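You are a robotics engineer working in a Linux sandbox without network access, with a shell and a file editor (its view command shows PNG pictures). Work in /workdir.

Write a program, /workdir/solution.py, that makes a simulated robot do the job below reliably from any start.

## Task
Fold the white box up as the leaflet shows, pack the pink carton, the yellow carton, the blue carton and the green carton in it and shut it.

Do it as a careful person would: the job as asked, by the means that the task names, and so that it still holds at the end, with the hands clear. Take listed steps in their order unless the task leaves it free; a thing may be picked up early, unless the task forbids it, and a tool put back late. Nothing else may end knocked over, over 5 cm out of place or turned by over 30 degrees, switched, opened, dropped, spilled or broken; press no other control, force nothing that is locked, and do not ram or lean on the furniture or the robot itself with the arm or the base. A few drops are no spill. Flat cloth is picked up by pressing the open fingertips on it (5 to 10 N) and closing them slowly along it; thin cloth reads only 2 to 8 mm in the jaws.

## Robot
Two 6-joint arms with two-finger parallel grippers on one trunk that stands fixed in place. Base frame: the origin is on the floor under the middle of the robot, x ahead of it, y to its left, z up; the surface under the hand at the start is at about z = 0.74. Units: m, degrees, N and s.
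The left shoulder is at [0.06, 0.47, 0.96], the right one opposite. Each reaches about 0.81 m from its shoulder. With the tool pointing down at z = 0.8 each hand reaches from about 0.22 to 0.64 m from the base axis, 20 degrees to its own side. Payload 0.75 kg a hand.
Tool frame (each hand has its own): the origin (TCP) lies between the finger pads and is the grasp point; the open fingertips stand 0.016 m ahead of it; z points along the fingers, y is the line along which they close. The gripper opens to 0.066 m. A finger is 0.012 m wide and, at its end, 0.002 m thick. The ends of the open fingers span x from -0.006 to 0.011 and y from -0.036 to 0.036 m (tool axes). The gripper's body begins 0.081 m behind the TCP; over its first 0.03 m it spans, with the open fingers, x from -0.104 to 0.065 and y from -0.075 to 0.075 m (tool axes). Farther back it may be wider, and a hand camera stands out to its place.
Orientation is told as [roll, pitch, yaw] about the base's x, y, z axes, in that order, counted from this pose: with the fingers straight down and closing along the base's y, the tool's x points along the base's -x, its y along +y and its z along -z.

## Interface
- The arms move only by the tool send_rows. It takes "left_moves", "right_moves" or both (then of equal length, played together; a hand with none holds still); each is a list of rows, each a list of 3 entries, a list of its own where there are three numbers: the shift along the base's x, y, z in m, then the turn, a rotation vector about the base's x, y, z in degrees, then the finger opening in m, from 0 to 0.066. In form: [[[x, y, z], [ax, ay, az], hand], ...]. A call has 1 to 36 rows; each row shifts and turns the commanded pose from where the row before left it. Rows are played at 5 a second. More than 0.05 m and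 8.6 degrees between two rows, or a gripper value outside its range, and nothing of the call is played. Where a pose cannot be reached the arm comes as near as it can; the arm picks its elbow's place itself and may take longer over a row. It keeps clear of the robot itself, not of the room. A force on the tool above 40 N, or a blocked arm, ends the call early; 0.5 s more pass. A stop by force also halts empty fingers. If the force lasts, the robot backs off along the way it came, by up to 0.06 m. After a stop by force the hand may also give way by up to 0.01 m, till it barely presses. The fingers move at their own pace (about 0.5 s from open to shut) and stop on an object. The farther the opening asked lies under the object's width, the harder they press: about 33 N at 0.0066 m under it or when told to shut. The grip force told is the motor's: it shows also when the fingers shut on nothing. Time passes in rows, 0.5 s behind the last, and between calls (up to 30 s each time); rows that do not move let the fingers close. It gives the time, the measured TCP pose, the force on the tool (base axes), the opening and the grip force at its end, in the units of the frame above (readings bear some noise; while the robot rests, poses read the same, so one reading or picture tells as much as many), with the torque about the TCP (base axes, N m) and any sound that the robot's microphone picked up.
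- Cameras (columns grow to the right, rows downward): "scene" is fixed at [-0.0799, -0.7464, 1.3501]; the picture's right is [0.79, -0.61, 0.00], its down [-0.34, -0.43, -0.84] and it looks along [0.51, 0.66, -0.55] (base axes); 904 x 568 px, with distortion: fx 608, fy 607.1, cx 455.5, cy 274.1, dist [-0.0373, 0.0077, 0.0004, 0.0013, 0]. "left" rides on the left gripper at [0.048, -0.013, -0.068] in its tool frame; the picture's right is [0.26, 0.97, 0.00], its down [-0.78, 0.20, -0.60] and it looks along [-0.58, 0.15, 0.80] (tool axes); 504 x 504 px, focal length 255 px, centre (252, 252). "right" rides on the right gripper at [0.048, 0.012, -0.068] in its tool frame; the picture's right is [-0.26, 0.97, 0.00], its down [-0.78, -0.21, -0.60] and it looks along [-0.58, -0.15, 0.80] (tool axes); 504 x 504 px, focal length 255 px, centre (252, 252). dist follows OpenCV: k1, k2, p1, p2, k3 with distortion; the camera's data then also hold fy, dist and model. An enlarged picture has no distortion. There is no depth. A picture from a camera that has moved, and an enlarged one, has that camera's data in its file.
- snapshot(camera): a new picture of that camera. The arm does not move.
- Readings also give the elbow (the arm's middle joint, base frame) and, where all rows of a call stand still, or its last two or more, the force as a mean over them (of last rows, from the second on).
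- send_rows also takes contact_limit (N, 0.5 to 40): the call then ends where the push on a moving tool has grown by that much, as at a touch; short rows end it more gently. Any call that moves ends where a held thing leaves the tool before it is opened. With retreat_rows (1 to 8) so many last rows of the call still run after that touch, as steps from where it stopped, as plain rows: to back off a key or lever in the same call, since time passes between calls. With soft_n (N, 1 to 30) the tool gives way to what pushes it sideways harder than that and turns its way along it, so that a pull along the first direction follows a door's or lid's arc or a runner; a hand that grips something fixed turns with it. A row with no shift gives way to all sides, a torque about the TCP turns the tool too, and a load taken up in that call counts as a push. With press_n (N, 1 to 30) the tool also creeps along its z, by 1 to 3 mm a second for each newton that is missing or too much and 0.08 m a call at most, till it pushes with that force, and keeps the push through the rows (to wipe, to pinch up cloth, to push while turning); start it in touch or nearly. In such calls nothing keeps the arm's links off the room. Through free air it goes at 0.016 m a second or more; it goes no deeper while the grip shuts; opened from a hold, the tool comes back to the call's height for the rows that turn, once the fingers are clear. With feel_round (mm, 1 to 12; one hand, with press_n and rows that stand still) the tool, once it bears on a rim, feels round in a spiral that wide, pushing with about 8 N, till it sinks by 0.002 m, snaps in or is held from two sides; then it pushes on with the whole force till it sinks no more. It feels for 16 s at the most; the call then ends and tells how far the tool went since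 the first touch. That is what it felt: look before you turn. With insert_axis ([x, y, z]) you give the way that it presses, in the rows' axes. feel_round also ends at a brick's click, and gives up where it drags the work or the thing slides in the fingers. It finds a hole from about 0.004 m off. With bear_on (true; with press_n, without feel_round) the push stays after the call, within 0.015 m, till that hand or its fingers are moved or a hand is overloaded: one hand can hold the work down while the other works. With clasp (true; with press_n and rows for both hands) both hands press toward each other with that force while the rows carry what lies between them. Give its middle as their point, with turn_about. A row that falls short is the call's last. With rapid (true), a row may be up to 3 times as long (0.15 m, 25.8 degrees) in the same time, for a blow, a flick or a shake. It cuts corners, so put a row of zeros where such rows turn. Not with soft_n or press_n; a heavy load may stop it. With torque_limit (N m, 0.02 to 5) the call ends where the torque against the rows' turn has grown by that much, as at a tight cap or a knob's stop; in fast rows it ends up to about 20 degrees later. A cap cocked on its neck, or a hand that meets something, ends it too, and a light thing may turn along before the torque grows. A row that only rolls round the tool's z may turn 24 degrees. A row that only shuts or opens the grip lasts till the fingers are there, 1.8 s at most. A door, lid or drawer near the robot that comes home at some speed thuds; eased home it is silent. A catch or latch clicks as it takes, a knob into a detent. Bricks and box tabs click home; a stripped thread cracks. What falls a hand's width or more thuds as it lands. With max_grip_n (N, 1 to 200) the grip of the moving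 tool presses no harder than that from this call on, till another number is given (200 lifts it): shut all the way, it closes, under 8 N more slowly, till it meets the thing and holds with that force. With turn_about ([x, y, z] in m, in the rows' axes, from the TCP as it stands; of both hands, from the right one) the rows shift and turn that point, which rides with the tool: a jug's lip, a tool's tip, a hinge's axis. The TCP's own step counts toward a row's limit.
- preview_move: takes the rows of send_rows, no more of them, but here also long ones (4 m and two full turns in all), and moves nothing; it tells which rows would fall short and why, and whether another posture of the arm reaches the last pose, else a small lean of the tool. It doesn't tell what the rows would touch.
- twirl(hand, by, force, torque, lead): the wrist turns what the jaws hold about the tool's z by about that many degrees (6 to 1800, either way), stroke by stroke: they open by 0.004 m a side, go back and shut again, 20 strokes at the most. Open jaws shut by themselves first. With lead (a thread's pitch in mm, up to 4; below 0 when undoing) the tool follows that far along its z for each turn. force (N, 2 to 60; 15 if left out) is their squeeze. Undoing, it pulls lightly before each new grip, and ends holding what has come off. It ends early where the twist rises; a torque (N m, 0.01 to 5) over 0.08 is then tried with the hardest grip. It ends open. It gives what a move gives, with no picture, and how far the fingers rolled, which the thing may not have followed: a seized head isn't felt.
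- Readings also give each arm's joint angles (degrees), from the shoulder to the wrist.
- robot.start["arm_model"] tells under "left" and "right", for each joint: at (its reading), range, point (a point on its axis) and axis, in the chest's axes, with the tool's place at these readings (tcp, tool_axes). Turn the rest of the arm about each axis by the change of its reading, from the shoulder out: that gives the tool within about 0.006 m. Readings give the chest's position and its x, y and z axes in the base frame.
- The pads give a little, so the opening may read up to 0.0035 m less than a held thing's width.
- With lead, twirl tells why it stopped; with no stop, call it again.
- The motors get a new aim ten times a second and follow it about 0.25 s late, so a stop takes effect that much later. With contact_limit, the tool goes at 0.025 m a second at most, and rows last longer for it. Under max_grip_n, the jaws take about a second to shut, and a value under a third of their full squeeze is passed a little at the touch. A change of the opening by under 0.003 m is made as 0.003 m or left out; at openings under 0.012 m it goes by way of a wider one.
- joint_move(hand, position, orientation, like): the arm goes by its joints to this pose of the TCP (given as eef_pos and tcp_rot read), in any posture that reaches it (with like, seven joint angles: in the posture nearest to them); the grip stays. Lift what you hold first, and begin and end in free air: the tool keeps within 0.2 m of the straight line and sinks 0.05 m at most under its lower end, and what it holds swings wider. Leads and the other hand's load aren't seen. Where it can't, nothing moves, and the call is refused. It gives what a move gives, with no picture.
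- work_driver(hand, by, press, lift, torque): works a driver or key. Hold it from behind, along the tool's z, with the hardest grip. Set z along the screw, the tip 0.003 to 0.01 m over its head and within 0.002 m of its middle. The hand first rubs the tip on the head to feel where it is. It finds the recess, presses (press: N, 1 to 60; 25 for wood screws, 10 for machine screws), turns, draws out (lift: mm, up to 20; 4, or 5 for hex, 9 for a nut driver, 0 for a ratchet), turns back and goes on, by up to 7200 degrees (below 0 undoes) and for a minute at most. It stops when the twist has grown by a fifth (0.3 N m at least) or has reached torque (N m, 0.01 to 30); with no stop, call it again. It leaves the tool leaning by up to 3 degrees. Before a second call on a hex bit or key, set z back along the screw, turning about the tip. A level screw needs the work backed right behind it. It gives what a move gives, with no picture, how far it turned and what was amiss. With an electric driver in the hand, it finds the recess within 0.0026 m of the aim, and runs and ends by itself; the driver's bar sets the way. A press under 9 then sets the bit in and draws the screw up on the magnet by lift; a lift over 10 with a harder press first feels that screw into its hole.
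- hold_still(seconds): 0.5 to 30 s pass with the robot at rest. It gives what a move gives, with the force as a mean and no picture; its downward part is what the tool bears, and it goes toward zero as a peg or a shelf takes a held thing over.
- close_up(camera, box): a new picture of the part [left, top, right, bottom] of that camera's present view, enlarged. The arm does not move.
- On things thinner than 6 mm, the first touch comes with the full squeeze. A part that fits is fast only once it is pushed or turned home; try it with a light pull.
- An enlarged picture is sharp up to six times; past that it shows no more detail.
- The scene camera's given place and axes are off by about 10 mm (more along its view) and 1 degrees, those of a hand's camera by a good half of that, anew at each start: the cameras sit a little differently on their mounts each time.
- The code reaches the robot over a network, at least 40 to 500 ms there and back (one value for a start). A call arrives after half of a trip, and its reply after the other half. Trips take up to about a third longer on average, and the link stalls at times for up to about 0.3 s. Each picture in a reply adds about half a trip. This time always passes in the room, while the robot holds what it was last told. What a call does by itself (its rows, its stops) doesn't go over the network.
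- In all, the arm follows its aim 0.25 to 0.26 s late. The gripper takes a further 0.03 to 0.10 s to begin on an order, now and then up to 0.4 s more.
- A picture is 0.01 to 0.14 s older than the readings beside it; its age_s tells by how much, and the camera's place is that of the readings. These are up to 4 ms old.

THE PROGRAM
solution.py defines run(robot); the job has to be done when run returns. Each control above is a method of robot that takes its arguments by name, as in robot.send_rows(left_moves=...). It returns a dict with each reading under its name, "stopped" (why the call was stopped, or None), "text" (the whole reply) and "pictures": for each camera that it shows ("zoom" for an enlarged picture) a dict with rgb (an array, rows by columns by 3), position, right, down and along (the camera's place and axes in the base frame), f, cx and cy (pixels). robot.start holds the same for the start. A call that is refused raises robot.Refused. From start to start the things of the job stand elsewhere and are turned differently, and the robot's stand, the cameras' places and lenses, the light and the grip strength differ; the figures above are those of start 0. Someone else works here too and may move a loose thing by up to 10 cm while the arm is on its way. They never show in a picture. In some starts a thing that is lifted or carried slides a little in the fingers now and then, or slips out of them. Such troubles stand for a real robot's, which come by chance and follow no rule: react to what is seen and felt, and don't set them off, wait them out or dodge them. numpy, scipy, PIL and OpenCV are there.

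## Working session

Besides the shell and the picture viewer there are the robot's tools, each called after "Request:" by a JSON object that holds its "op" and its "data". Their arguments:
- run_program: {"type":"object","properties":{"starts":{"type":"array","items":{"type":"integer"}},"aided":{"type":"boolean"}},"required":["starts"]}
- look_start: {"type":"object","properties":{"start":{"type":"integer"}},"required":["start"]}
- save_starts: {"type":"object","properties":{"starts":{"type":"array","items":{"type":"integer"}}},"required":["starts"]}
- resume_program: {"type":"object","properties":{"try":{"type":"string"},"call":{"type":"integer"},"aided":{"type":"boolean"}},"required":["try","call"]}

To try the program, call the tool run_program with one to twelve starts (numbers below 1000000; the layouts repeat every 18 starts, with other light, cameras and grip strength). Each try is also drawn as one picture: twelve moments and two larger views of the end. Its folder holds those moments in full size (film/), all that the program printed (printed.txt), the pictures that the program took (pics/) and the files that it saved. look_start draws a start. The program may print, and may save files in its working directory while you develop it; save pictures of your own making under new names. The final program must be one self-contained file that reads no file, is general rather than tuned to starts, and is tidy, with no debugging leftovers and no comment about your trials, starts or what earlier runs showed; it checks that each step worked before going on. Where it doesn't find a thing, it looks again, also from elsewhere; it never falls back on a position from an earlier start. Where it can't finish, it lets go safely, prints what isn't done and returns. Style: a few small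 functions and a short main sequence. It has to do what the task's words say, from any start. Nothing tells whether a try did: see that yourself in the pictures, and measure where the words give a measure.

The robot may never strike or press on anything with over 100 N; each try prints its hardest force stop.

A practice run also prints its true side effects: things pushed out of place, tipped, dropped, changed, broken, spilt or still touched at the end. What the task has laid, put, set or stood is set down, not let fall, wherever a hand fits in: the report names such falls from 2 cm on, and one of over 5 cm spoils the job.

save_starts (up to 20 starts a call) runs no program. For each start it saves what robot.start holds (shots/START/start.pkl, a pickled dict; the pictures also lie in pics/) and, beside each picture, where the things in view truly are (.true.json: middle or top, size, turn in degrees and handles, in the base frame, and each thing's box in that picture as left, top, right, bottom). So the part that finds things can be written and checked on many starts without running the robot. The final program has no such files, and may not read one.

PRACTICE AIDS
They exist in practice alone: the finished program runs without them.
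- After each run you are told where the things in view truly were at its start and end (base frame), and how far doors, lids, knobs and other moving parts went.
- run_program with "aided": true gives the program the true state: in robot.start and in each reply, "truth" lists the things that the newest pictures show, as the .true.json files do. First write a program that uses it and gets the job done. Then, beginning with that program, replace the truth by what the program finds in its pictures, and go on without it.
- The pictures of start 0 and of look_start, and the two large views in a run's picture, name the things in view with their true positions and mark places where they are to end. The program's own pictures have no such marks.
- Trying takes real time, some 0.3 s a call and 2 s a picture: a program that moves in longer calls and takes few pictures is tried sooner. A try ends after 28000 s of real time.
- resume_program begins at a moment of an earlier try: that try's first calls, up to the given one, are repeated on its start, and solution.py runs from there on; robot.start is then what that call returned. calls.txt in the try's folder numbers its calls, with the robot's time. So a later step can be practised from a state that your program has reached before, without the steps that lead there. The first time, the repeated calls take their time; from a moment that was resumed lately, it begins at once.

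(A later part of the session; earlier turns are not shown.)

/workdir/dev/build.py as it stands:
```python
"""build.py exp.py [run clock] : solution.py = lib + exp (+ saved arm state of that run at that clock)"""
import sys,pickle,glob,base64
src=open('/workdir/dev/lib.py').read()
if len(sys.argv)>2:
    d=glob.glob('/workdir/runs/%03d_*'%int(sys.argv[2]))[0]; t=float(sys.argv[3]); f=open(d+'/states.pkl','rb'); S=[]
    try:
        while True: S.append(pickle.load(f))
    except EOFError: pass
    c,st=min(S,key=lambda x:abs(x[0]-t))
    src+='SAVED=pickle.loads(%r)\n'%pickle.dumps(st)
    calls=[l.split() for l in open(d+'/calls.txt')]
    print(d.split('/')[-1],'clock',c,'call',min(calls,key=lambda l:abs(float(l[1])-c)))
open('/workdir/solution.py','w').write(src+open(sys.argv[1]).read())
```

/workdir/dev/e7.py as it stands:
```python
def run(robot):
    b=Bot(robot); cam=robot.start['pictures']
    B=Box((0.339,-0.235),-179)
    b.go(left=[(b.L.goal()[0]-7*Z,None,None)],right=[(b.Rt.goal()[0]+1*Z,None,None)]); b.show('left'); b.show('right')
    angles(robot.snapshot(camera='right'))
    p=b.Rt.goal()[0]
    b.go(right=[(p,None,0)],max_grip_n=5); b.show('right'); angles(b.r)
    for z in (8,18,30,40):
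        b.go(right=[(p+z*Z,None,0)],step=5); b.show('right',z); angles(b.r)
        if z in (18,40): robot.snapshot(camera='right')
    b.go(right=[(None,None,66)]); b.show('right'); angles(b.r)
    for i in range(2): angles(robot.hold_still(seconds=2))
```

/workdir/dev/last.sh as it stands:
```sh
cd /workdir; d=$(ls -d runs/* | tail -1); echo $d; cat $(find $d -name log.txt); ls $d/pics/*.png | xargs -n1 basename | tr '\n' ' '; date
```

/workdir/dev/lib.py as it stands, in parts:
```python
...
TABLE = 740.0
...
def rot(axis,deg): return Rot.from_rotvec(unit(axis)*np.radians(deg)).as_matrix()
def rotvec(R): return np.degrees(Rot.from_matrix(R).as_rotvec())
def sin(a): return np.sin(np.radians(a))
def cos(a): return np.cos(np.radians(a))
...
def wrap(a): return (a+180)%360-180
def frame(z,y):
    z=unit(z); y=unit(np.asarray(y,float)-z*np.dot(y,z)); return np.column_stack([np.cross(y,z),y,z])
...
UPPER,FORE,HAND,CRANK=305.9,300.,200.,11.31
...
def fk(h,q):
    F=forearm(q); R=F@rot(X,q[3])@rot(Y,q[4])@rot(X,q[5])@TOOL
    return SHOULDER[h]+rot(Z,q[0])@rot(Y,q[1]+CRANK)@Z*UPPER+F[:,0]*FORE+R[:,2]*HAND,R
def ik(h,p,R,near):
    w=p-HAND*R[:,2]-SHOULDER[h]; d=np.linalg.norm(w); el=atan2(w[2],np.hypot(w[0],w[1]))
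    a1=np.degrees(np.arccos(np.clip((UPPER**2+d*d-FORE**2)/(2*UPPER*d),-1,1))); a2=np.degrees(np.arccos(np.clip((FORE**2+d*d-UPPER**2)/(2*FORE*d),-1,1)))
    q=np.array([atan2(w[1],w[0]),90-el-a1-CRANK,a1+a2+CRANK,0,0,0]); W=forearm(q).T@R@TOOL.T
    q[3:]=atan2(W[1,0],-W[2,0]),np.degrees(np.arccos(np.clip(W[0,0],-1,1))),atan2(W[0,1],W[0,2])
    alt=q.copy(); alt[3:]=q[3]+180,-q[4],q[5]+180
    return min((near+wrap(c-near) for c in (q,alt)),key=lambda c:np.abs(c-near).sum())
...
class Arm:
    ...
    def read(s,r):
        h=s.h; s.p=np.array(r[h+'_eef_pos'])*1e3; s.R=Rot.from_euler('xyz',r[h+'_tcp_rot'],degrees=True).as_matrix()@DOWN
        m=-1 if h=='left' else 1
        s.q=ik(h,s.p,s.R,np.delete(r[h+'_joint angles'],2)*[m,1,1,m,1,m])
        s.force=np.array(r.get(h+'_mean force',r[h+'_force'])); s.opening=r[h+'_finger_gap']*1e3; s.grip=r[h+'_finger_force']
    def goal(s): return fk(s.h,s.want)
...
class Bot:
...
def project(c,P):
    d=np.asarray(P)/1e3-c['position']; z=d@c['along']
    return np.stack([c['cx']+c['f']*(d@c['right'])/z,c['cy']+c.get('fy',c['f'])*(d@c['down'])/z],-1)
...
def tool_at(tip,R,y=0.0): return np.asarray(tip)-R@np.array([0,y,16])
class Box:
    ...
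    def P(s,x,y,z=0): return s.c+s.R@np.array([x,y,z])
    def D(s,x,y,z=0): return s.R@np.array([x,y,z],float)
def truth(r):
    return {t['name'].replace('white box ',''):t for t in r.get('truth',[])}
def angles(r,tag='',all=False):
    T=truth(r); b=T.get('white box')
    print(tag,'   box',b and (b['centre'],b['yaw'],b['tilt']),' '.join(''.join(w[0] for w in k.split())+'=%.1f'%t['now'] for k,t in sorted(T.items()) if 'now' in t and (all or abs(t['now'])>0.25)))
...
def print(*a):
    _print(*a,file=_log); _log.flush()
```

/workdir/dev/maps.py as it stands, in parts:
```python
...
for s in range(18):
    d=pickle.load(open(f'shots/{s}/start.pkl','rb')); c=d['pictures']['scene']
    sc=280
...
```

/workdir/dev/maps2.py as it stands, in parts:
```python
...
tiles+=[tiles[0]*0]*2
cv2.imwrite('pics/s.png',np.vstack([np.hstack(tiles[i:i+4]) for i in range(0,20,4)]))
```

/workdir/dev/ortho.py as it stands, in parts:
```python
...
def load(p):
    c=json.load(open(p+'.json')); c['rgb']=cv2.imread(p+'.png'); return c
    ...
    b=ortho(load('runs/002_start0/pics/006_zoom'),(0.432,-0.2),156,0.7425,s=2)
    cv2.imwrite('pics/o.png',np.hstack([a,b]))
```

```bash
cd /workdir; dev/last.sh
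```

```text
runs/020_start2
y=+x [ 44.5  11.6 106.9   0.5  61.6 134.2] right hand would fall short: row 21, 22, 23, 24, 25, 26, 27, 28, 29, 30, 31, 32, 33, 34, 35, 36 (row 21: the arm would meet the robot's body; short by 0.007 m and 0.0 degrees; no clear posture reaches the last pose from here)
y=-x [ 44.7  11.3 107.5  -0.4  61.  -44.7] right hand would fall short: row 21, 22, 23, 24, 25, 26, 27, 28, 29, 30, 31, 32, 33, 34, 35, 36 (row 21: the arm would meet the robot's body; short by 0.008 m and 0.0 degrees; no clear posture reaches the last pose from here)
y=+y [ 44.9  11.2 107.5  -0.2  61.5  45.1] right hand would fall short: row 27, 28, 29, 30, 31, 32, 33, 34, 35, 36 (row 27: the arm would meet the robot's body; short by 0.005 m and 0.0 degrees; no clear posture reaches the last pose from here)
STOPPED None ['row 25 (row 25: joint 6 at its end (1 is at the shoulder); short by 0.001 m and 5.0 degrees)']
y=-y [ 44.3  11.1 107.8   0.6  60.9 174.8] right hand would fall short: row 8, 9, 10, 11, 12, 13, 14, 15, 16, 17, 18, 19, 20, 21, 22, 23, 24, 25, 26, 27, 28, 29, 30, 31, 32, 33, 34, 35, 36 (row 8: joint 6 at its end (1 is at the shoulder); short by 0.007 m and 1.0 degrees; no clear posture reaches the last pose from here)
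000_left.png 000_right.png 000_scene.png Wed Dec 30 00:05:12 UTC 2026
```

```bash
cd /workdir
python3 - <<'EOF'
s=open('dev/build.py').read()
s=s.replace("+open(sys.argv[1]).read())","+open('/workdir/dev/prims.py').read()+open(sys.argv[1]).read())")
open('dev/build.py','w').write(s)
EOF
cat > dev/prims.py <<'EOF'
def posture(h,p,R):
    q=ik(h,p,R,np.array([0,0,90,0,80,0.])); q[3:]=wrap(q[3:]); return q
def travel(b,a,p,R,gap,high=110):
    """Up, across by the joints, down."""
    p0,R0=a.goal(); z=max(TABLE+high,p[2]); pts=[]
    if p0[2]<z: p0=np.array([p0[0],p0[1],z]); pts.append((p0,R0,None))
    q0=ik(a.h,p0,R0,a.want); q1=posture(a.h,np.array([p[0],p[1],z]),R)
    n=int(np.abs(q1-q0).max()/12)+1
    pts+=[(*fk(a.h,q0+(q1-q0)*i/n),gap) for i in range(1,n+1)]
    return b.go(**{a.h:pts+[(p,R,gap)]},free=True,step=38,turn=7)
def sink(a,force):
    """How far the command has to lie under a surface for the hand to press on it with this force."""
    q=a.want; xw=FORE*sin(q[1]+q[2])/1e3; d=xw+UPPER*sin(q[1]+CRANK)/1e3
    return force*1e3*(d*d/530+xw*xw/455)
class Crease:
    def __init__(s,b,a,name,C,u,L,sg=None):
        s.b,s.a,s.name,s.C,s.u,s.L=b,a,name,C*[1,1,0]+TABLE*Z,u,L; s.ax=np.cross(Z,u)
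        s.sg=sg or min((1,-1),key=lambda k:abs(posture(a.h,C,frame(-Z,k*u))[5]))
        s.level=0; s.floor=0
    def R(s,r): return rot(s.ax,r+s.level)@frame(-Z,s.sg*s.u)
    def at(s,x,z,r,y,cmd):
        """Pose with the point of the finger ends that lies y outward of their middle at (x, z)."""
        R=s.R(r); return tool_at(s.C+s.u*x+Z*(z+s.floor),R,s.sg*y),R,cmd
    def go(s,pts,tag=None,**kw):
        ok=s.b.go(**{s.a.h:pts},**kw)
        if tag: s.rep(tag)
        return ok
    def tips(s):
        o,i=tips(s.a)[::s.sg]
        return np.array([(o-s.C)@s.u,o[2]-TABLE]),np.array([(i-s.C)@s.u,i[2]-TABLE])
    def rep(s,tag):
        o,i=s.tips(); a=s.a; T=truth(s.b.r); t=T.get('white box')
        print('%-7s t%.0f'%(tag,s.b.r['clock']),'out',o,'in',i,'roll %.1f'%(rotvec(a.R@s.R(0).T)@s.ax),'F',np.array([a.force@s.u,a.force@s.ax,a.force[2]]).round(),'gap %.1f'%a.opening,a.grip,'ang',[T.get(n,{}).get('now') for n in s.name.split(',')],t and '%.0f z%.0f'%((np.array(t['centre'])*1e3-s.C)@s.u,t['centre'][2]*1e3-TABLE))
def peel(c):
    a=c.a; so=c.L+6; si=so-66
    travel(c.b,a,*c.at(so,14,6,33,66)); c.b.robot.snapshot(camera=a.h)
    c.go([c.at(so,-sink(a,7),6,33,66)],'outer',step=6); ho=c.tips()[0][1]
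    c.go([c.at(so,6,0,33,66),c.at(si,8,-5,-33,66),c.at(si,3-sink(a,7),-5,-33,66)],'inner',step=7); hi=c.tips()[1][1]
    c.level=np.degrees((hi-3-ho)/66); c.floor=hi-3
    for attempt in range(4):
        z=3-sink(a,20); rb=2.0
        c.go([c.at(si,6,rb,-33,66),c.at(si,z,rb,-33,66)],step=5); a.frozen=True
        c.go([c.at(si,z,rb,-31,60),c.at(si,z,rb,-28,52)],'close',max_grip_n=12)
        g=a.opening
        c.go([c.at(si-2,z,r,-g/2-2,max(g-d,0)) for r,d in ((0,5),(-3,5),(-9,5),(-16,6),(-23,7),(-30,8),(-35,9),(-35,9),(-35,9),(-35,9),(-35,9),(-35,9),(-35,9))],'roll',turn=8,step=45)
        held=a.grip>4; g=a.opening; a.frozen=False
        c.go([c.at(si-2,z/2,-25,-g/2-2,g),c.at(si-2,3,-12,-g/2-3,g+4),c.at(si,6,0,-33,66)],'set',turn=7)
        if held: return True
    return False
def flip(c,start=19):
    a=c.a; L=c.L; h=L*sin(start)-3.5; pts=[]
    for th in (start,25,32,40,48,56,64,72,80,90):
        z=max(5,L*sin(min(th,48))-h); x=(z-1.5)*cos(th)/sin(th)-1.5/sin(th); g=max(3,L*cos(th)+1.5-x)
        pts.append(c.at(x+g/2,z,0,0,max(0,g-7)))
    c.go(pts+[pts[-1]]*2,'flip',max_grip_n=200)
def overfold(c,top,hold=3):
    r=c.L-17
    def on(th,roll,g): return c.at(r*cos(th)+1.5*sin(th),1.5+r*sin(th)-1.5*cos(th),roll,max(g,3)/2,g)
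    c.go([on(90,0,0)[:2]+(9,),on(90,0,0),on(90,0,0)],'regrip')
    c.go([on(th,90-th,0) for th in (97,104,111,118,125)]+[on(125+(top-125)*k,-35+25*k,45*k) for k in (.2,.4,.6,.8,1)],'over',turn=7.5)
    c.b.r=c.b.robot.hold_still(seconds=hold); c.rep('held')
    c.go([on(th,-10,45) for th in np.arange(top-8,85,-8)]+[c.at(14,r,0,22,45)],'back')
    c.go([c.at(14,75,0,22,45)],'SET')
def locate(b,a,B=None):
    T=truth(b.robot.snapshot(camera=a.h))
    if 'white box' not in T: T=truth(b.robot.snapshot(camera='scene'))
    angles({'truth':list(T.values())})
    t=T.get('white box'); return Box(t['centre'],t['yaw']) if t else B
EOF
cat > dev/e15.py <<'EOF'
def run(robot):
    b=Bot(robot); a=b.Rt
    t=truth(robot.start)['white box']; B=Box(t['centre'],t['yaw'])
    for name,k in (('left side',-1),('right side',1)):
        c=Crease(b,a,name,B.P(96.5*k,20),B.D(k,0),53)
        if not peel(c): return
        flip(c); overfold(c,146)
        B=locate(b,a,B)
EOF
python3 dev/build.py dev/e15.py
```

```text
(no output)
```

Request:
{"op": "run_program", "data": {"starts": [15], "aided": true}}

```text
start 15: the program ran to its end; ended at 41 s after 20 calls; force stops 0; side effects: none; picture: runs/021_start15/film.png
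truly, at the start (base frame, m): white box middle [0.394, -0.181, 0.741], turned -177.0 degrees; pink carton middle [0.581, 0.222, 0.76], turned 115.0 degrees; white box inside top [0.394, -0.183, 0.743], turned -177.0 degrees; yellow carton middle [0.499, 0.244, 0.76], turned 105.0 degrees; blue carton middle [0.454, 0.173, 0.76], turned 108.0 degrees; green carton middle [0.372, 0.195, 0.76], turned 118.0 degrees; order board middle [0.486, 0.212, 0.744], turned 111.0 degrees; white box inner wall middle [0.385, -0.014, 0.741], turned to -0.0 degrees (shut 90.0, open 0.0); white box right front ear middle [0.266, -0.08, 0.741], turned to -0.0 degrees (shut 90.0, open 0.0); white box wall top middle [0.387, -0.043, 0.741], turned to -0.0 degrees (shut 90.0, open 0.0); white box front wall middle [0.388, -0.073, 0.741], turned to -0.0 degrees (shut 90.0, open 0.0); white box right side middle [0.271, -0.187, 0.741], turned to 0.0 degrees (shut 90.0, open 0.0); white box right back ear middle [0.277, -0.294, 0.741], turned to 0.0 degrees (shut 90.0, open 0.0); white box left front ear middle [0.511, -0.067, 0.741], turned to -0.0 degrees (shut 90.0, open 0.0); white box back wall middle [0.399, -0.289, 0.741], turned to -0.0 degrees (shut 90.0, open 0.0); white box left side middle [0.517, -0.175, 0.741], turned to 0.0 degrees (shut 90.0, open 0.0)
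truly, at the end (base frame, m): white box middle [0.395, -0.181, 0.742], turned -178.0 degrees; pink carton middle [0.581, 0.222, 0.76], turned 115.0 degrees; white box inside top [0.395, -0.183, 0.743], turned -178.0 degrees; yellow carton middle [0.499, 0.244, 0.76], turned 105.0 degrees; blue carton middle [0.454, 0.173, 0.76], turned 108.0 degrees; green carton middle [0.372, 0.195, 0.76], turned 118.0 degrees; white box left side middle [0.518, -0.178, 0.742], turned to 0.2 degrees (shut 90.0, open 0.0); white box left back ear middle [0.521, -0.285, 0.742], turned to 0.1 degrees (shut 90.0, open 0.0); white box left front ear middle [0.515, -0.07, 0.742], turned to 0.0 degrees (shut 90.0, open 0.0); box leaflet middle [0.667, -0.198, 0.873], turned -82.0 degrees; white box back wall middle [0.398, -0.29, 0.741], turned to -0.0 degrees (shut 90.0, open 0.0); white box front wall middle [0.392, -0.073, 0.742], turned to 0.0 degrees (shut 90.0, open 0.0); white box wall top middle [0.391, -0.043, 0.742], turned to -0.0 degrees (shut 90.0, open 0.0); white box left lid wing middle [0.513, -0.393, 0.742], turned to 0.0 degrees (shut 90.0, open 0.0); white box inner wall middle [0.39, -0.014, 0.742], turned to -0.0 degrees (shut 90.0, open 0.0); white box lid middle [0.4, -0.393, 0.741], turned to 0.0 degrees (shut 90.0, open 0.0)
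truly, parts that move: white box inner wall turns from 90 (shut) to 0 (open) degrees: -0 at the start, -0 to -0 on the way, -0 at the end; white box right front ear turns from 90 (shut) to 0 (open) degrees: -0 at the start, -0 to -0 on the way, -0 at the end; white box wall top turns from 90 (shut) to 0 (open) degrees: -0 at the start, -0 to -0 on the way, -0 at the end; white box front wall turns from 90 (shut) to 0 (open) degrees: -0 at the start, -0 to -0 on the way, 0 at the end; white box right side turns from 90 (shut) to 0 (open) degrees: 0 at the start, 0 to 0 on the way, 0 at the end; white box right back ear turns from 90 (shut) to 0 (open) degrees: 0 at the start, 0 to 0 on the way, 0 at the end; white box left front ear turns from 90 (shut) to 0 (open) degrees: -0 at the start, -0 to -0 on the way, 0 at the end; white box back wall turns from 90 (shut) to 0 (open) degrees: -0 at the start, -0 to -0 on the way, -0 at the end
```

```bash
cd /workdir; dev/last.sh
```

```text
runs/021_start15
outer   t7 out [57.4  0.5] in [-7.   7.3] roll 6.1 F [-8. -4. 11.] gap 64.7 0.1 ang [0.0] -97 z1
inner   t9 out [59.4  9.7] in [-6.2  3.5] roll -5.4 F [-5. -4. 17.] gap 65.9 0.0 ang [0.0] -95 z1
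close   t12 out [58.9  3. ] in [0.8 3.6] roll 0.6 F [-3. -1. 19.] gap 58.1 11.1 ang [-0.0] -90 z1
roll    t15 out [46.3 33.5] in [7.8 4.2] roll -37.2 F [-4. -1. 14.] gap 48.4 0.0 ang [0.2] -86 z1
set     t17 out [60.3  7.4] in [-5.6  7. ] roll -0.4 F [-2. -2.  1.] gap 65.9 0.0 ang [0.2] -95 z2
close   t20 out [56.9  3.4] in [3.5 3.8] roll 0.4 F [-3. -2. 18.] gap 53.4 4.9 ang [-0.0] -89 z1
roll    t23 out [45.1 31.6] in [9.3 4.5] roll -37.2 F [-5. -2. 16.] gap 44.9 0.0 ang [0.0] -84 z1
set     t25 out [60.1  6.9] in [-5.4  6.5] roll -0.4 F [-3. -2.  0.] gap 65.5 0.1 ang [0.0] -97 z2
close   t28 out [58.3  3.2] in [2.9 3.6] roll 0.4 F [-2. -1. 19.] gap 55.4 4.4 ang [-0.0] -89 z1
roll    t31 out [44.9 32.4] in [8.  4.3] roll -37.3 F [-4. -1. 15.] gap 46.4 0.1 ang [0.0] -85 z1
set     t33 out [61.   8.4] in [-4.9  7.6] roll -0.7 F [-3. -2. -0.] gap 65.9 0.0 ang [0.0] -96 z2
close   t36 out [60.2  2.8] in [1.3 3.6] roll 0.7 F [-1. -2. 19.] gap 58.9 10.9 ang [0.0] -89 z1
roll    t39 out [47.9 34.5] in [8.2 4.3] roll -37.3 F [-4. -1. 14.] gap 49.9 0.1 ang [0.2] -86 z1
set     t40 out [60.6  6. ] in [-5.3  5.2] roll -0.7 F [-4. -2.  0.] gap 65.9 0.0 ang [0.2] -96 z2
000_left.png 000_right.png 000_scene.png 003_right.png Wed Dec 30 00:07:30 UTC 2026
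```

```bash
cd /workdir; python3 - <<'EOF'
s=open('dev/prims.py').read()
i=s.index('def peel'); j=s.index('def flip')
s=s[:i]+'''def peel(c):
    a=c.a; so=c.L+6; si=so-66
    travel(c.b,a,*c.at(so,14,7,33,66)); c.b.robot.snapshot(camera=a.h)
    c.go([c.at(so,-sink(a,6),7,33,66)],'outer',step=6); ho=c.tips()[0][1]
    c.floor=ho-0.4; rb=2.0
    for attempt in range(4):
        z=3-sink(a,20)
        c.go([c.at(si,7,rb,-33,66),c.at(si,z,rb,-33,66)],'press',step=5); a.frozen=True
        over=c.tips()[0][1]-ho
        for k in range(3):
            if over<0.25 and k==0 and attempt==0: rb-=2.5
            elif over<0.25: break
            else: rb+=np.degrees(over/66)+0.3
            c.go([c.at(si,z,rb,-33,66)],'level'); over=c.tips()[0][1]-ho
        c.go([c.at(si,z,rb,-31,60),c.at(si,z,rb,-28,52)],'close',max_grip_n=12)
        g=a.opening
        c.go([c.at(si-2,z,r,-g/2-2,max(g-d,0)) for r,d in ((0,5),(-3,5),(-9,5),(-16,6),(-23,7),(-30,8),(-35,9),(-35,9),(-35,9),(-35,9),(-35,9),(-35,9),(-35,9))],'roll',turn=8,step=45)
        held=a.grip>4; g=a.opening; a.frozen=False
        c.go([c.at(si-2,z/2,-25,-g/2-2,g),c.at(si-2,3,-12,-g/2-3,g+4),c.at(si,6,0,-33,66)],'set',turn=7)
        if held: return True
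    return False
'''+s[j:]
open('dev/prims.py','w').write(s)
EOF
python3 dev/build.py dev/e15.py
```

```text
(no output)
```

Request:
{"op": "run_program", "data": {"starts": [15], "aided": true}}

```text
start 15: the program ran to its end; ended at 40 s after 21 calls; force stops 0; side effects: none; picture: runs/022_start15/film.png
truly, at the start (base frame, m): white box middle [0.394, -0.181, 0.741], turned -177.0 degrees; pink carton middle [0.581, 0.222, 0.76], turned 115.0 degrees; white box inside top [0.394, -0.183, 0.743], turned -177.0 degrees; yellow carton middle [0.499, 0.244, 0.76], turned 105.0 degrees; blue carton middle [0.454, 0.173, 0.76], turned 108.0 degrees; green carton middle [0.372, 0.195, 0.76], turned 118.0 degrees; order board middle [0.486, 0.212, 0.744], turned 111.0 degrees; white box inner wall middle [0.385, -0.014, 0.741], turned to -0.0 degrees (shut 90.0, open 0.0); white box right front ear middle [0.266, -0.08, 0.741], turned to -0.0 degrees (shut 90.0, open 0.0); white box wall top middle [0.387, -0.043, 0.741], turned to -0.0 degrees (shut 90.0, open 0.0); white box front wall middle [0.388, -0.073, 0.741], turned to -0.0 degrees (shut 90.0, open 0.0); white box right side middle [0.271, -0.187, 0.741], turned to 0.0 degrees (shut 90.0, open 0.0); white box right back ear middle [0.277, -0.294, 0.741], turned to 0.0 degrees (shut 90.0, open 0.0); white box left front ear middle [0.511, -0.067, 0.741], turned to -0.0 degrees (shut 90.0, open 0.0); white box back wall middle [0.399, -0.289, 0.741], turned to -0.0 degrees (shut 90.0, open 0.0); white box left side middle [0.517, -0.175, 0.741], turned to 0.0 degrees (shut 90.0, open 0.0)
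truly, at the end (base frame, m): white box middle [0.366, -0.186, 0.742], turned -178.0 degrees; pink carton middle [0.581, 0.222, 0.76], turned 115.0 degrees; white box inside top [0.366, -0.188, 0.743], turned -178.0 degrees; yellow carton middle [0.499, 0.244, 0.76], turned 105.0 degrees; blue carton middle [0.454, 0.173, 0.76], turned 108.0 degrees; green carton middle [0.372, 0.195, 0.76], turned 118.0 degrees; white box left side middle [0.489, -0.181, 0.742], turned to -0.0 degrees (shut 90.0, open 0.0); white box left back ear middle [0.493, -0.289, 0.742], turned to 0.1 degrees (shut 90.0, open 0.0); white box left front ear middle [0.484, -0.074, 0.742], turned to 0.0 degrees (shut 90.0, open 0.0); box leaflet middle [0.667, -0.198, 0.873], turned -82.0 degrees; white box back wall middle [0.37, -0.294, 0.742], turned to -0.0 degrees (shut 90.0, open 0.0); white box front wall middle [0.361, -0.078, 0.742], turned to 0.0 degrees (shut 90.0, open 0.0); white box left lid wing middle [0.487, -0.396, 0.742], turned to 0.0 degrees (shut 90.0, open 0.0); white box wall top middle [0.36, -0.048, 0.742], turned to -0.0 degrees (shut 90.0, open 0.0); white box inner wall middle [0.359, -0.019, 0.742], turned to -0.0 degrees (shut 90.0, open 0.0); white box lid middle [0.374, -0.397, 0.741], turned to 0.0 degrees (shut 90.0, open 0.0)
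truly, parts that move: white box inner wall turns from 90 (shut) to 0 (open) degrees: -0 at the start, -0 to -0 on the way, -0 at the end; white box right front ear turns from 90 (shut) to 0 (open) degrees: -0 at the start, -0 to -0 on the way, -0 at the end; white box wall top turns from 90 (shut) to 0 (open) degrees: -0 at the start, -0 to -0 on the way, -0 at the end; white box front wall turns from 90 (shut) to 0 (open) degrees: -0 at the start, -0 to 0.1 on the way, 0 at the end; white box right side turns from 90 (shut) to 0 (open) degrees: 0 at the start, 0 to 0 on the way, 0 at the end; white box right back ear turns from 90 (shut) to 0 (open) degrees: 0 at the start, 0 to 0 on the way, 0 at the end; white box left front ear turns from 90 (shut) to 0 (open) degrees: -0 at the start, -0 to -0 on the way, 0 at the end; white box back wall turns from 90 (shut) to 0 (open) degrees: -0 at the start, -0 to -0 on the way, -0 at the end
```

```bash
cd /workdir; dev/last.sh
```

```text
runs/022_start15
outer   t7 out [60.4  0.5] in [-4.7  7.7] roll 6.3 F [-5. -3.  8.] gap 65.5 0.1 ang [0.0] -97 z1
press   t9 out [64.9  2.6] in [-1.   3.6] roll 0.8 F [-9. -6. 22.] gap 65.9 0.1 ang [0.0] -91 z1
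level   t10 out [65.8  1.1] in [0.  3.7] roll 2.3 F [-10.  -6.  23.] gap 65.9 0.4 ang [0.0] -91 z1
level   t11 out [66.   0.2] in [0.5 3.6] roll 3.0 F [-11.  -6.  21.] gap 65.5 0.0 ang [0.0] -90 z1
close   t12 out [60.7  1.1] in [2.3 3.7] roll 2.6 F [-3. -2. 16.] gap 58.5 10.3 ang [0.2] -89 z1
roll    t15 out [47.  34.7] in [7.4 4.3] roll -37.5 F [-3. -2. 16.] gap 49.9 0.0 ang [0.1] -87 z1
set     t17 out [61.7  8. ] in [-4.2  7. ] roll -0.9 F [-3. -1.  1.] gap 65.9 0.1 ang [0.1] -97 z2
press   t19 out [61.2  0.4] in [-2.3  4.7] roll 3.9 F [-14.  -6.  21.] gap 63.6 0.1 ang [0.1] -97 z2
close   t20 out [57.7  0.6] in [4.8 3.6] roll 3.2 F [-2. -2. 19.] gap 53.0 2.4 ang [0.0] -95 z2
roll    t23 out [43.1 29.5] in [9.4 4.3] roll -36.8 F [-2. -1. 13.] gap 42.1 0.1 ang [0.0] -91 z1
set     t25 out [61.1  7.5] in [-4.8  6.7] roll -0.7 F [-3. -2.  0.] gap 65.9 0.0 ang [0.0] -108 z2
press   t27 out [61.   0.1] in [-1.6  4.4] roll 3.9 F [-18.  -8.  23.] gap 62.8 0.1 ang [0.0] -108 z2
close   t28 out [58.4  0.8] in [5.5 3.6] roll 3.0 F [ 0. -1. 17.] gap 53.0 2.0 ang [-0.0] -106 z1
roll    t31 out [42.6 29.9] in [9.1 4.4] roll -37.3 F [-3. -2. 15.] gap 42.1 0.3 ang [-0.0] -103 z1
set     t33 out [59.3  7. ] in [-6.2  5.8] roll -1.0 F [-3. -2.  0.] gap 65.5 0.1 ang [0.0] -117 z2
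press   t34 out [61.2  0.1] in [-1.5  4.6] roll 4.1 F [-17.  -9.  22.] gap 62.8 0.1 ang [0.0] -117 z2
close   t35 out [58.9  0.7] in [6.  3.5] roll 3.0 F [ 1. -0. 17.] gap 53.0 1.7 ang [-0.0] -115 z1
roll    t38 out [42.3 29.5] in [8.7 4.2] roll -37.0 F [-4. -2. 15.] gap 42.1 0.1 ang [-0.0] -113 z1
set     t40 out [59.7  6.4] in [-6.2  5.6] roll -0.7 F [-3. -2.  0.] gap 65.9 0.0 ang [-0.0] -125 z2
000_left.png 000_right.png 000_scene.png 003_right.png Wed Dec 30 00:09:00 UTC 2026
```

```bash
cd /workdir; python3 - <<'EOF'
import pickle,numpy as np,cv2
np.set_printoptions(precision=3,suppress=True,linewidth=150)
from scipy.spatial.transform import Rotation as Rot
rows=[]
for s in range(18):
    d=pickle.load(open(f'shots/{s}/start.pkl','rb'))
    for h in ('right','left'):
        c=d['pictures'][h]; R=Rot.from_euler('xyz',d[h+'_tcp_rot'],degrees=True).as_matrix()@np.diag([-1,1,-1.])
        if s<5 or s==17: print(s,h,R.T@(np.array(c['position'])-d[h+'_eef_pos'])*1e3,R.T@c['along'],c['f'],c['cx'],c['cy'],c.get('dist'),c['rgb'].shape)
    im=d['pictures']['right']['rgb'][150:300,100:400,::-1].copy(); cv2.putText(im,str(s),(4,18),0,0.6,(0,255,0),2); rows.append(im)
rows+=[rows[0]*0]*2
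cv2.imwrite('pics/s.png',np.vstack([np.hstack(rows[i:i+5]) for i in range(0,20,5)]))
im=cv2.imread('runs/022_start15/pics/003_right.png'); cv2.imwrite('pics/o.png',cv2.resize(im,None,fx=2,fy=2,interpolation=cv2.INTER_CUBIC))
EOF
```

```text
0 right [ 47.744  12.8   -67.895] [-0.576 -0.152  0.803] 255.4 252.0 252.0 None (504, 504, 3)
0 left [ 46.611 -12.767 -68.173] [-0.577  0.152  0.802] 255.4 252.0 252.0 None (504, 504, 3)
1 right [ 47.752  12.628 -68.545] [-0.576 -0.152  0.803] 255.4 252.0 252.0 None (504, 504, 3)
1 left [ 46.894 -11.087 -68.112] [-0.577  0.153  0.802] 255.4 252.0 252.0 None (504, 504, 3)
2 right [ 47.747  12.612 -68.363] [-0.576 -0.153  0.803] 255.4 252.0 252.0 None (504, 504, 3)
2 left [ 47.956 -11.824 -68.221] [-0.576  0.153  0.803] 255.4 252.0 252.0 None (504, 504, 3)
3 right [ 47.947  12.716 -68.068] [-0.576 -0.153  0.803] 255.4 252.0 252.0 None (504, 504, 3)
3 left [ 46.57  -11.848 -68.044] [-0.576  0.153  0.803] 255.4 252.0 252.0 None (504, 504, 3)
4 right [ 47.328  12.193 -68.266] [-0.576 -0.153  0.803] 255.4 252.0 252.0 None (504, 504, 3)
4 left [ 49.248 -12.241 -67.927] [-0.577  0.153  0.802] 255.4 252.0 252.0 None (504, 504, 3)
17 right [ 46.923  12.471 -68.293] [-0.576 -0.152  0.803] 255.4 252.0 252.0 None (504, 504, 3)
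17 left [ 48.45  -13.355 -67.932] [-0.577  0.154  0.803] 255.4 252.0 252.0 None (504, 504, 3)
```

View /workdir/pics/s.png

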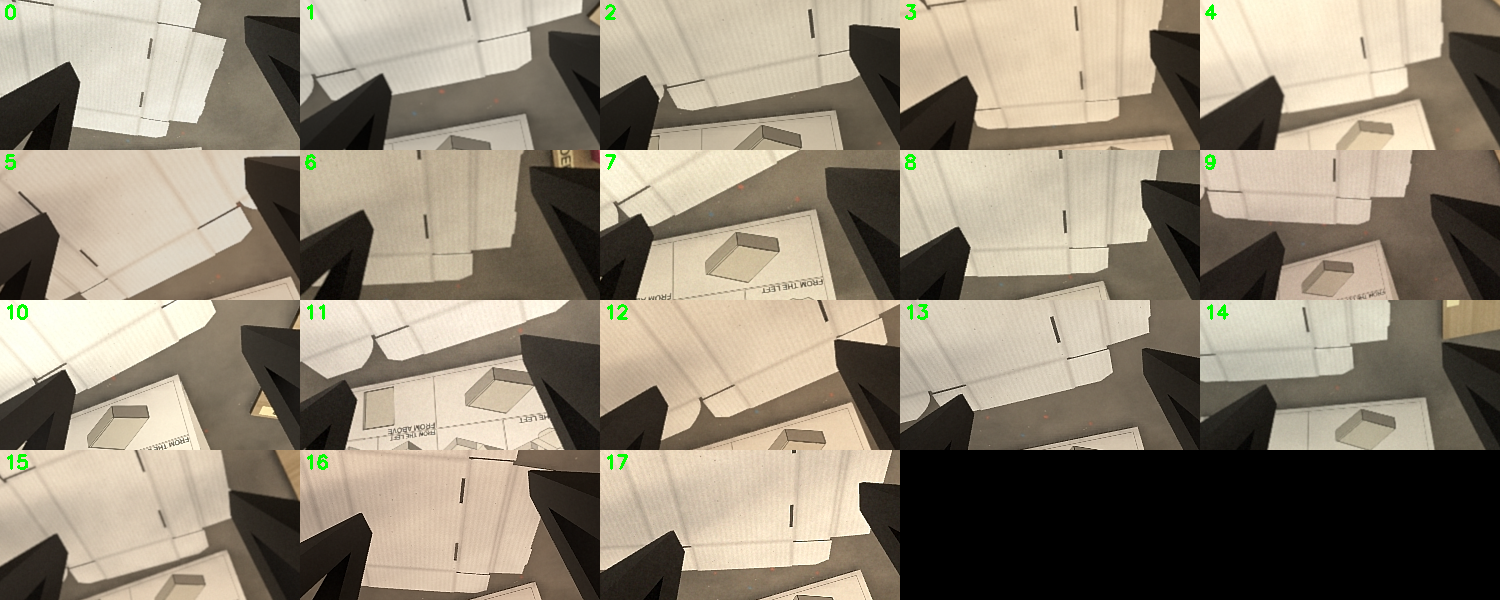

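View /workdir/pics/o.png

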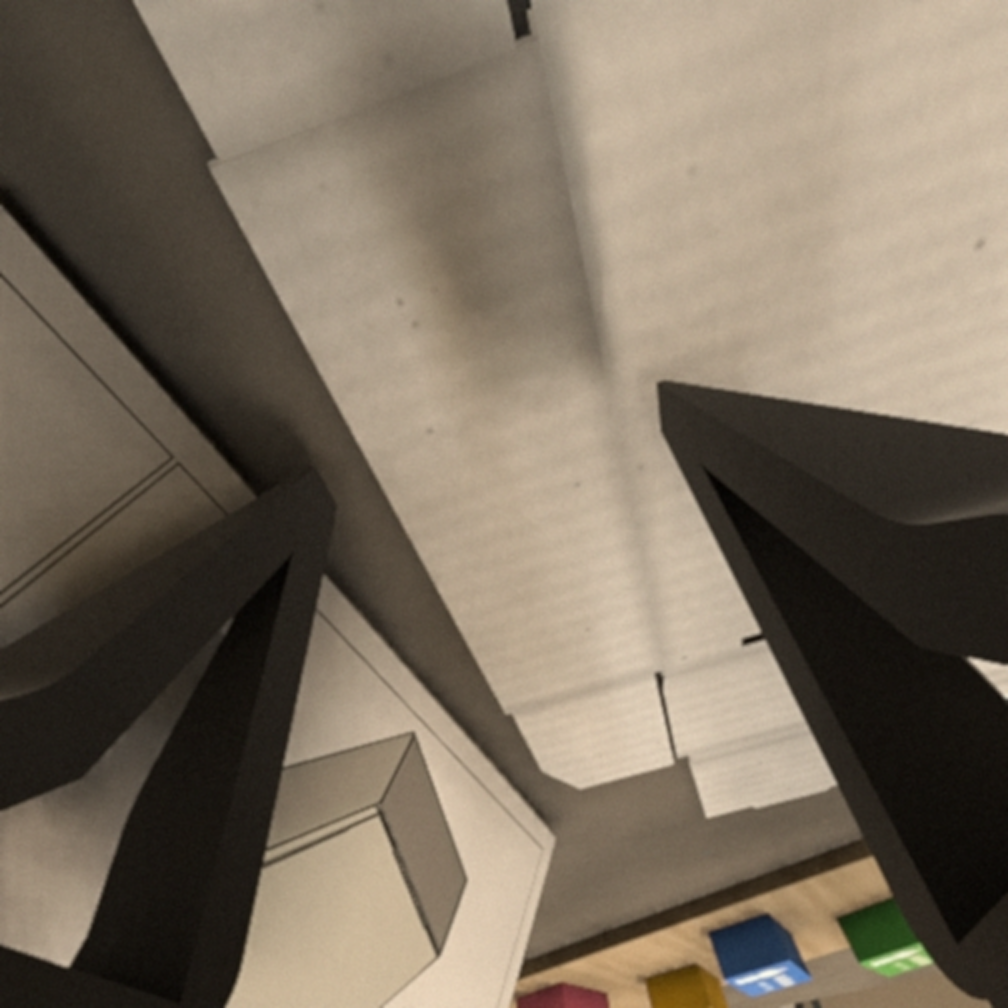

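```bash
cd /workdir; ls; ls dev
```

```text
dev
pics
runs
shots
solution.py
start0
an1.py
an2.py
build.py
e1.py
e10.py
e11.py
e12.py
e13.py
e14.py
e15.py
e2.py
e3.py
e4.py
e5.py
e6.py
e7.py
e8.py
e9.py
geo.py
last.sh
lib.py
lib0.py
maps.py
maps2.py
ortho.py
prims.py
sheet.py
```

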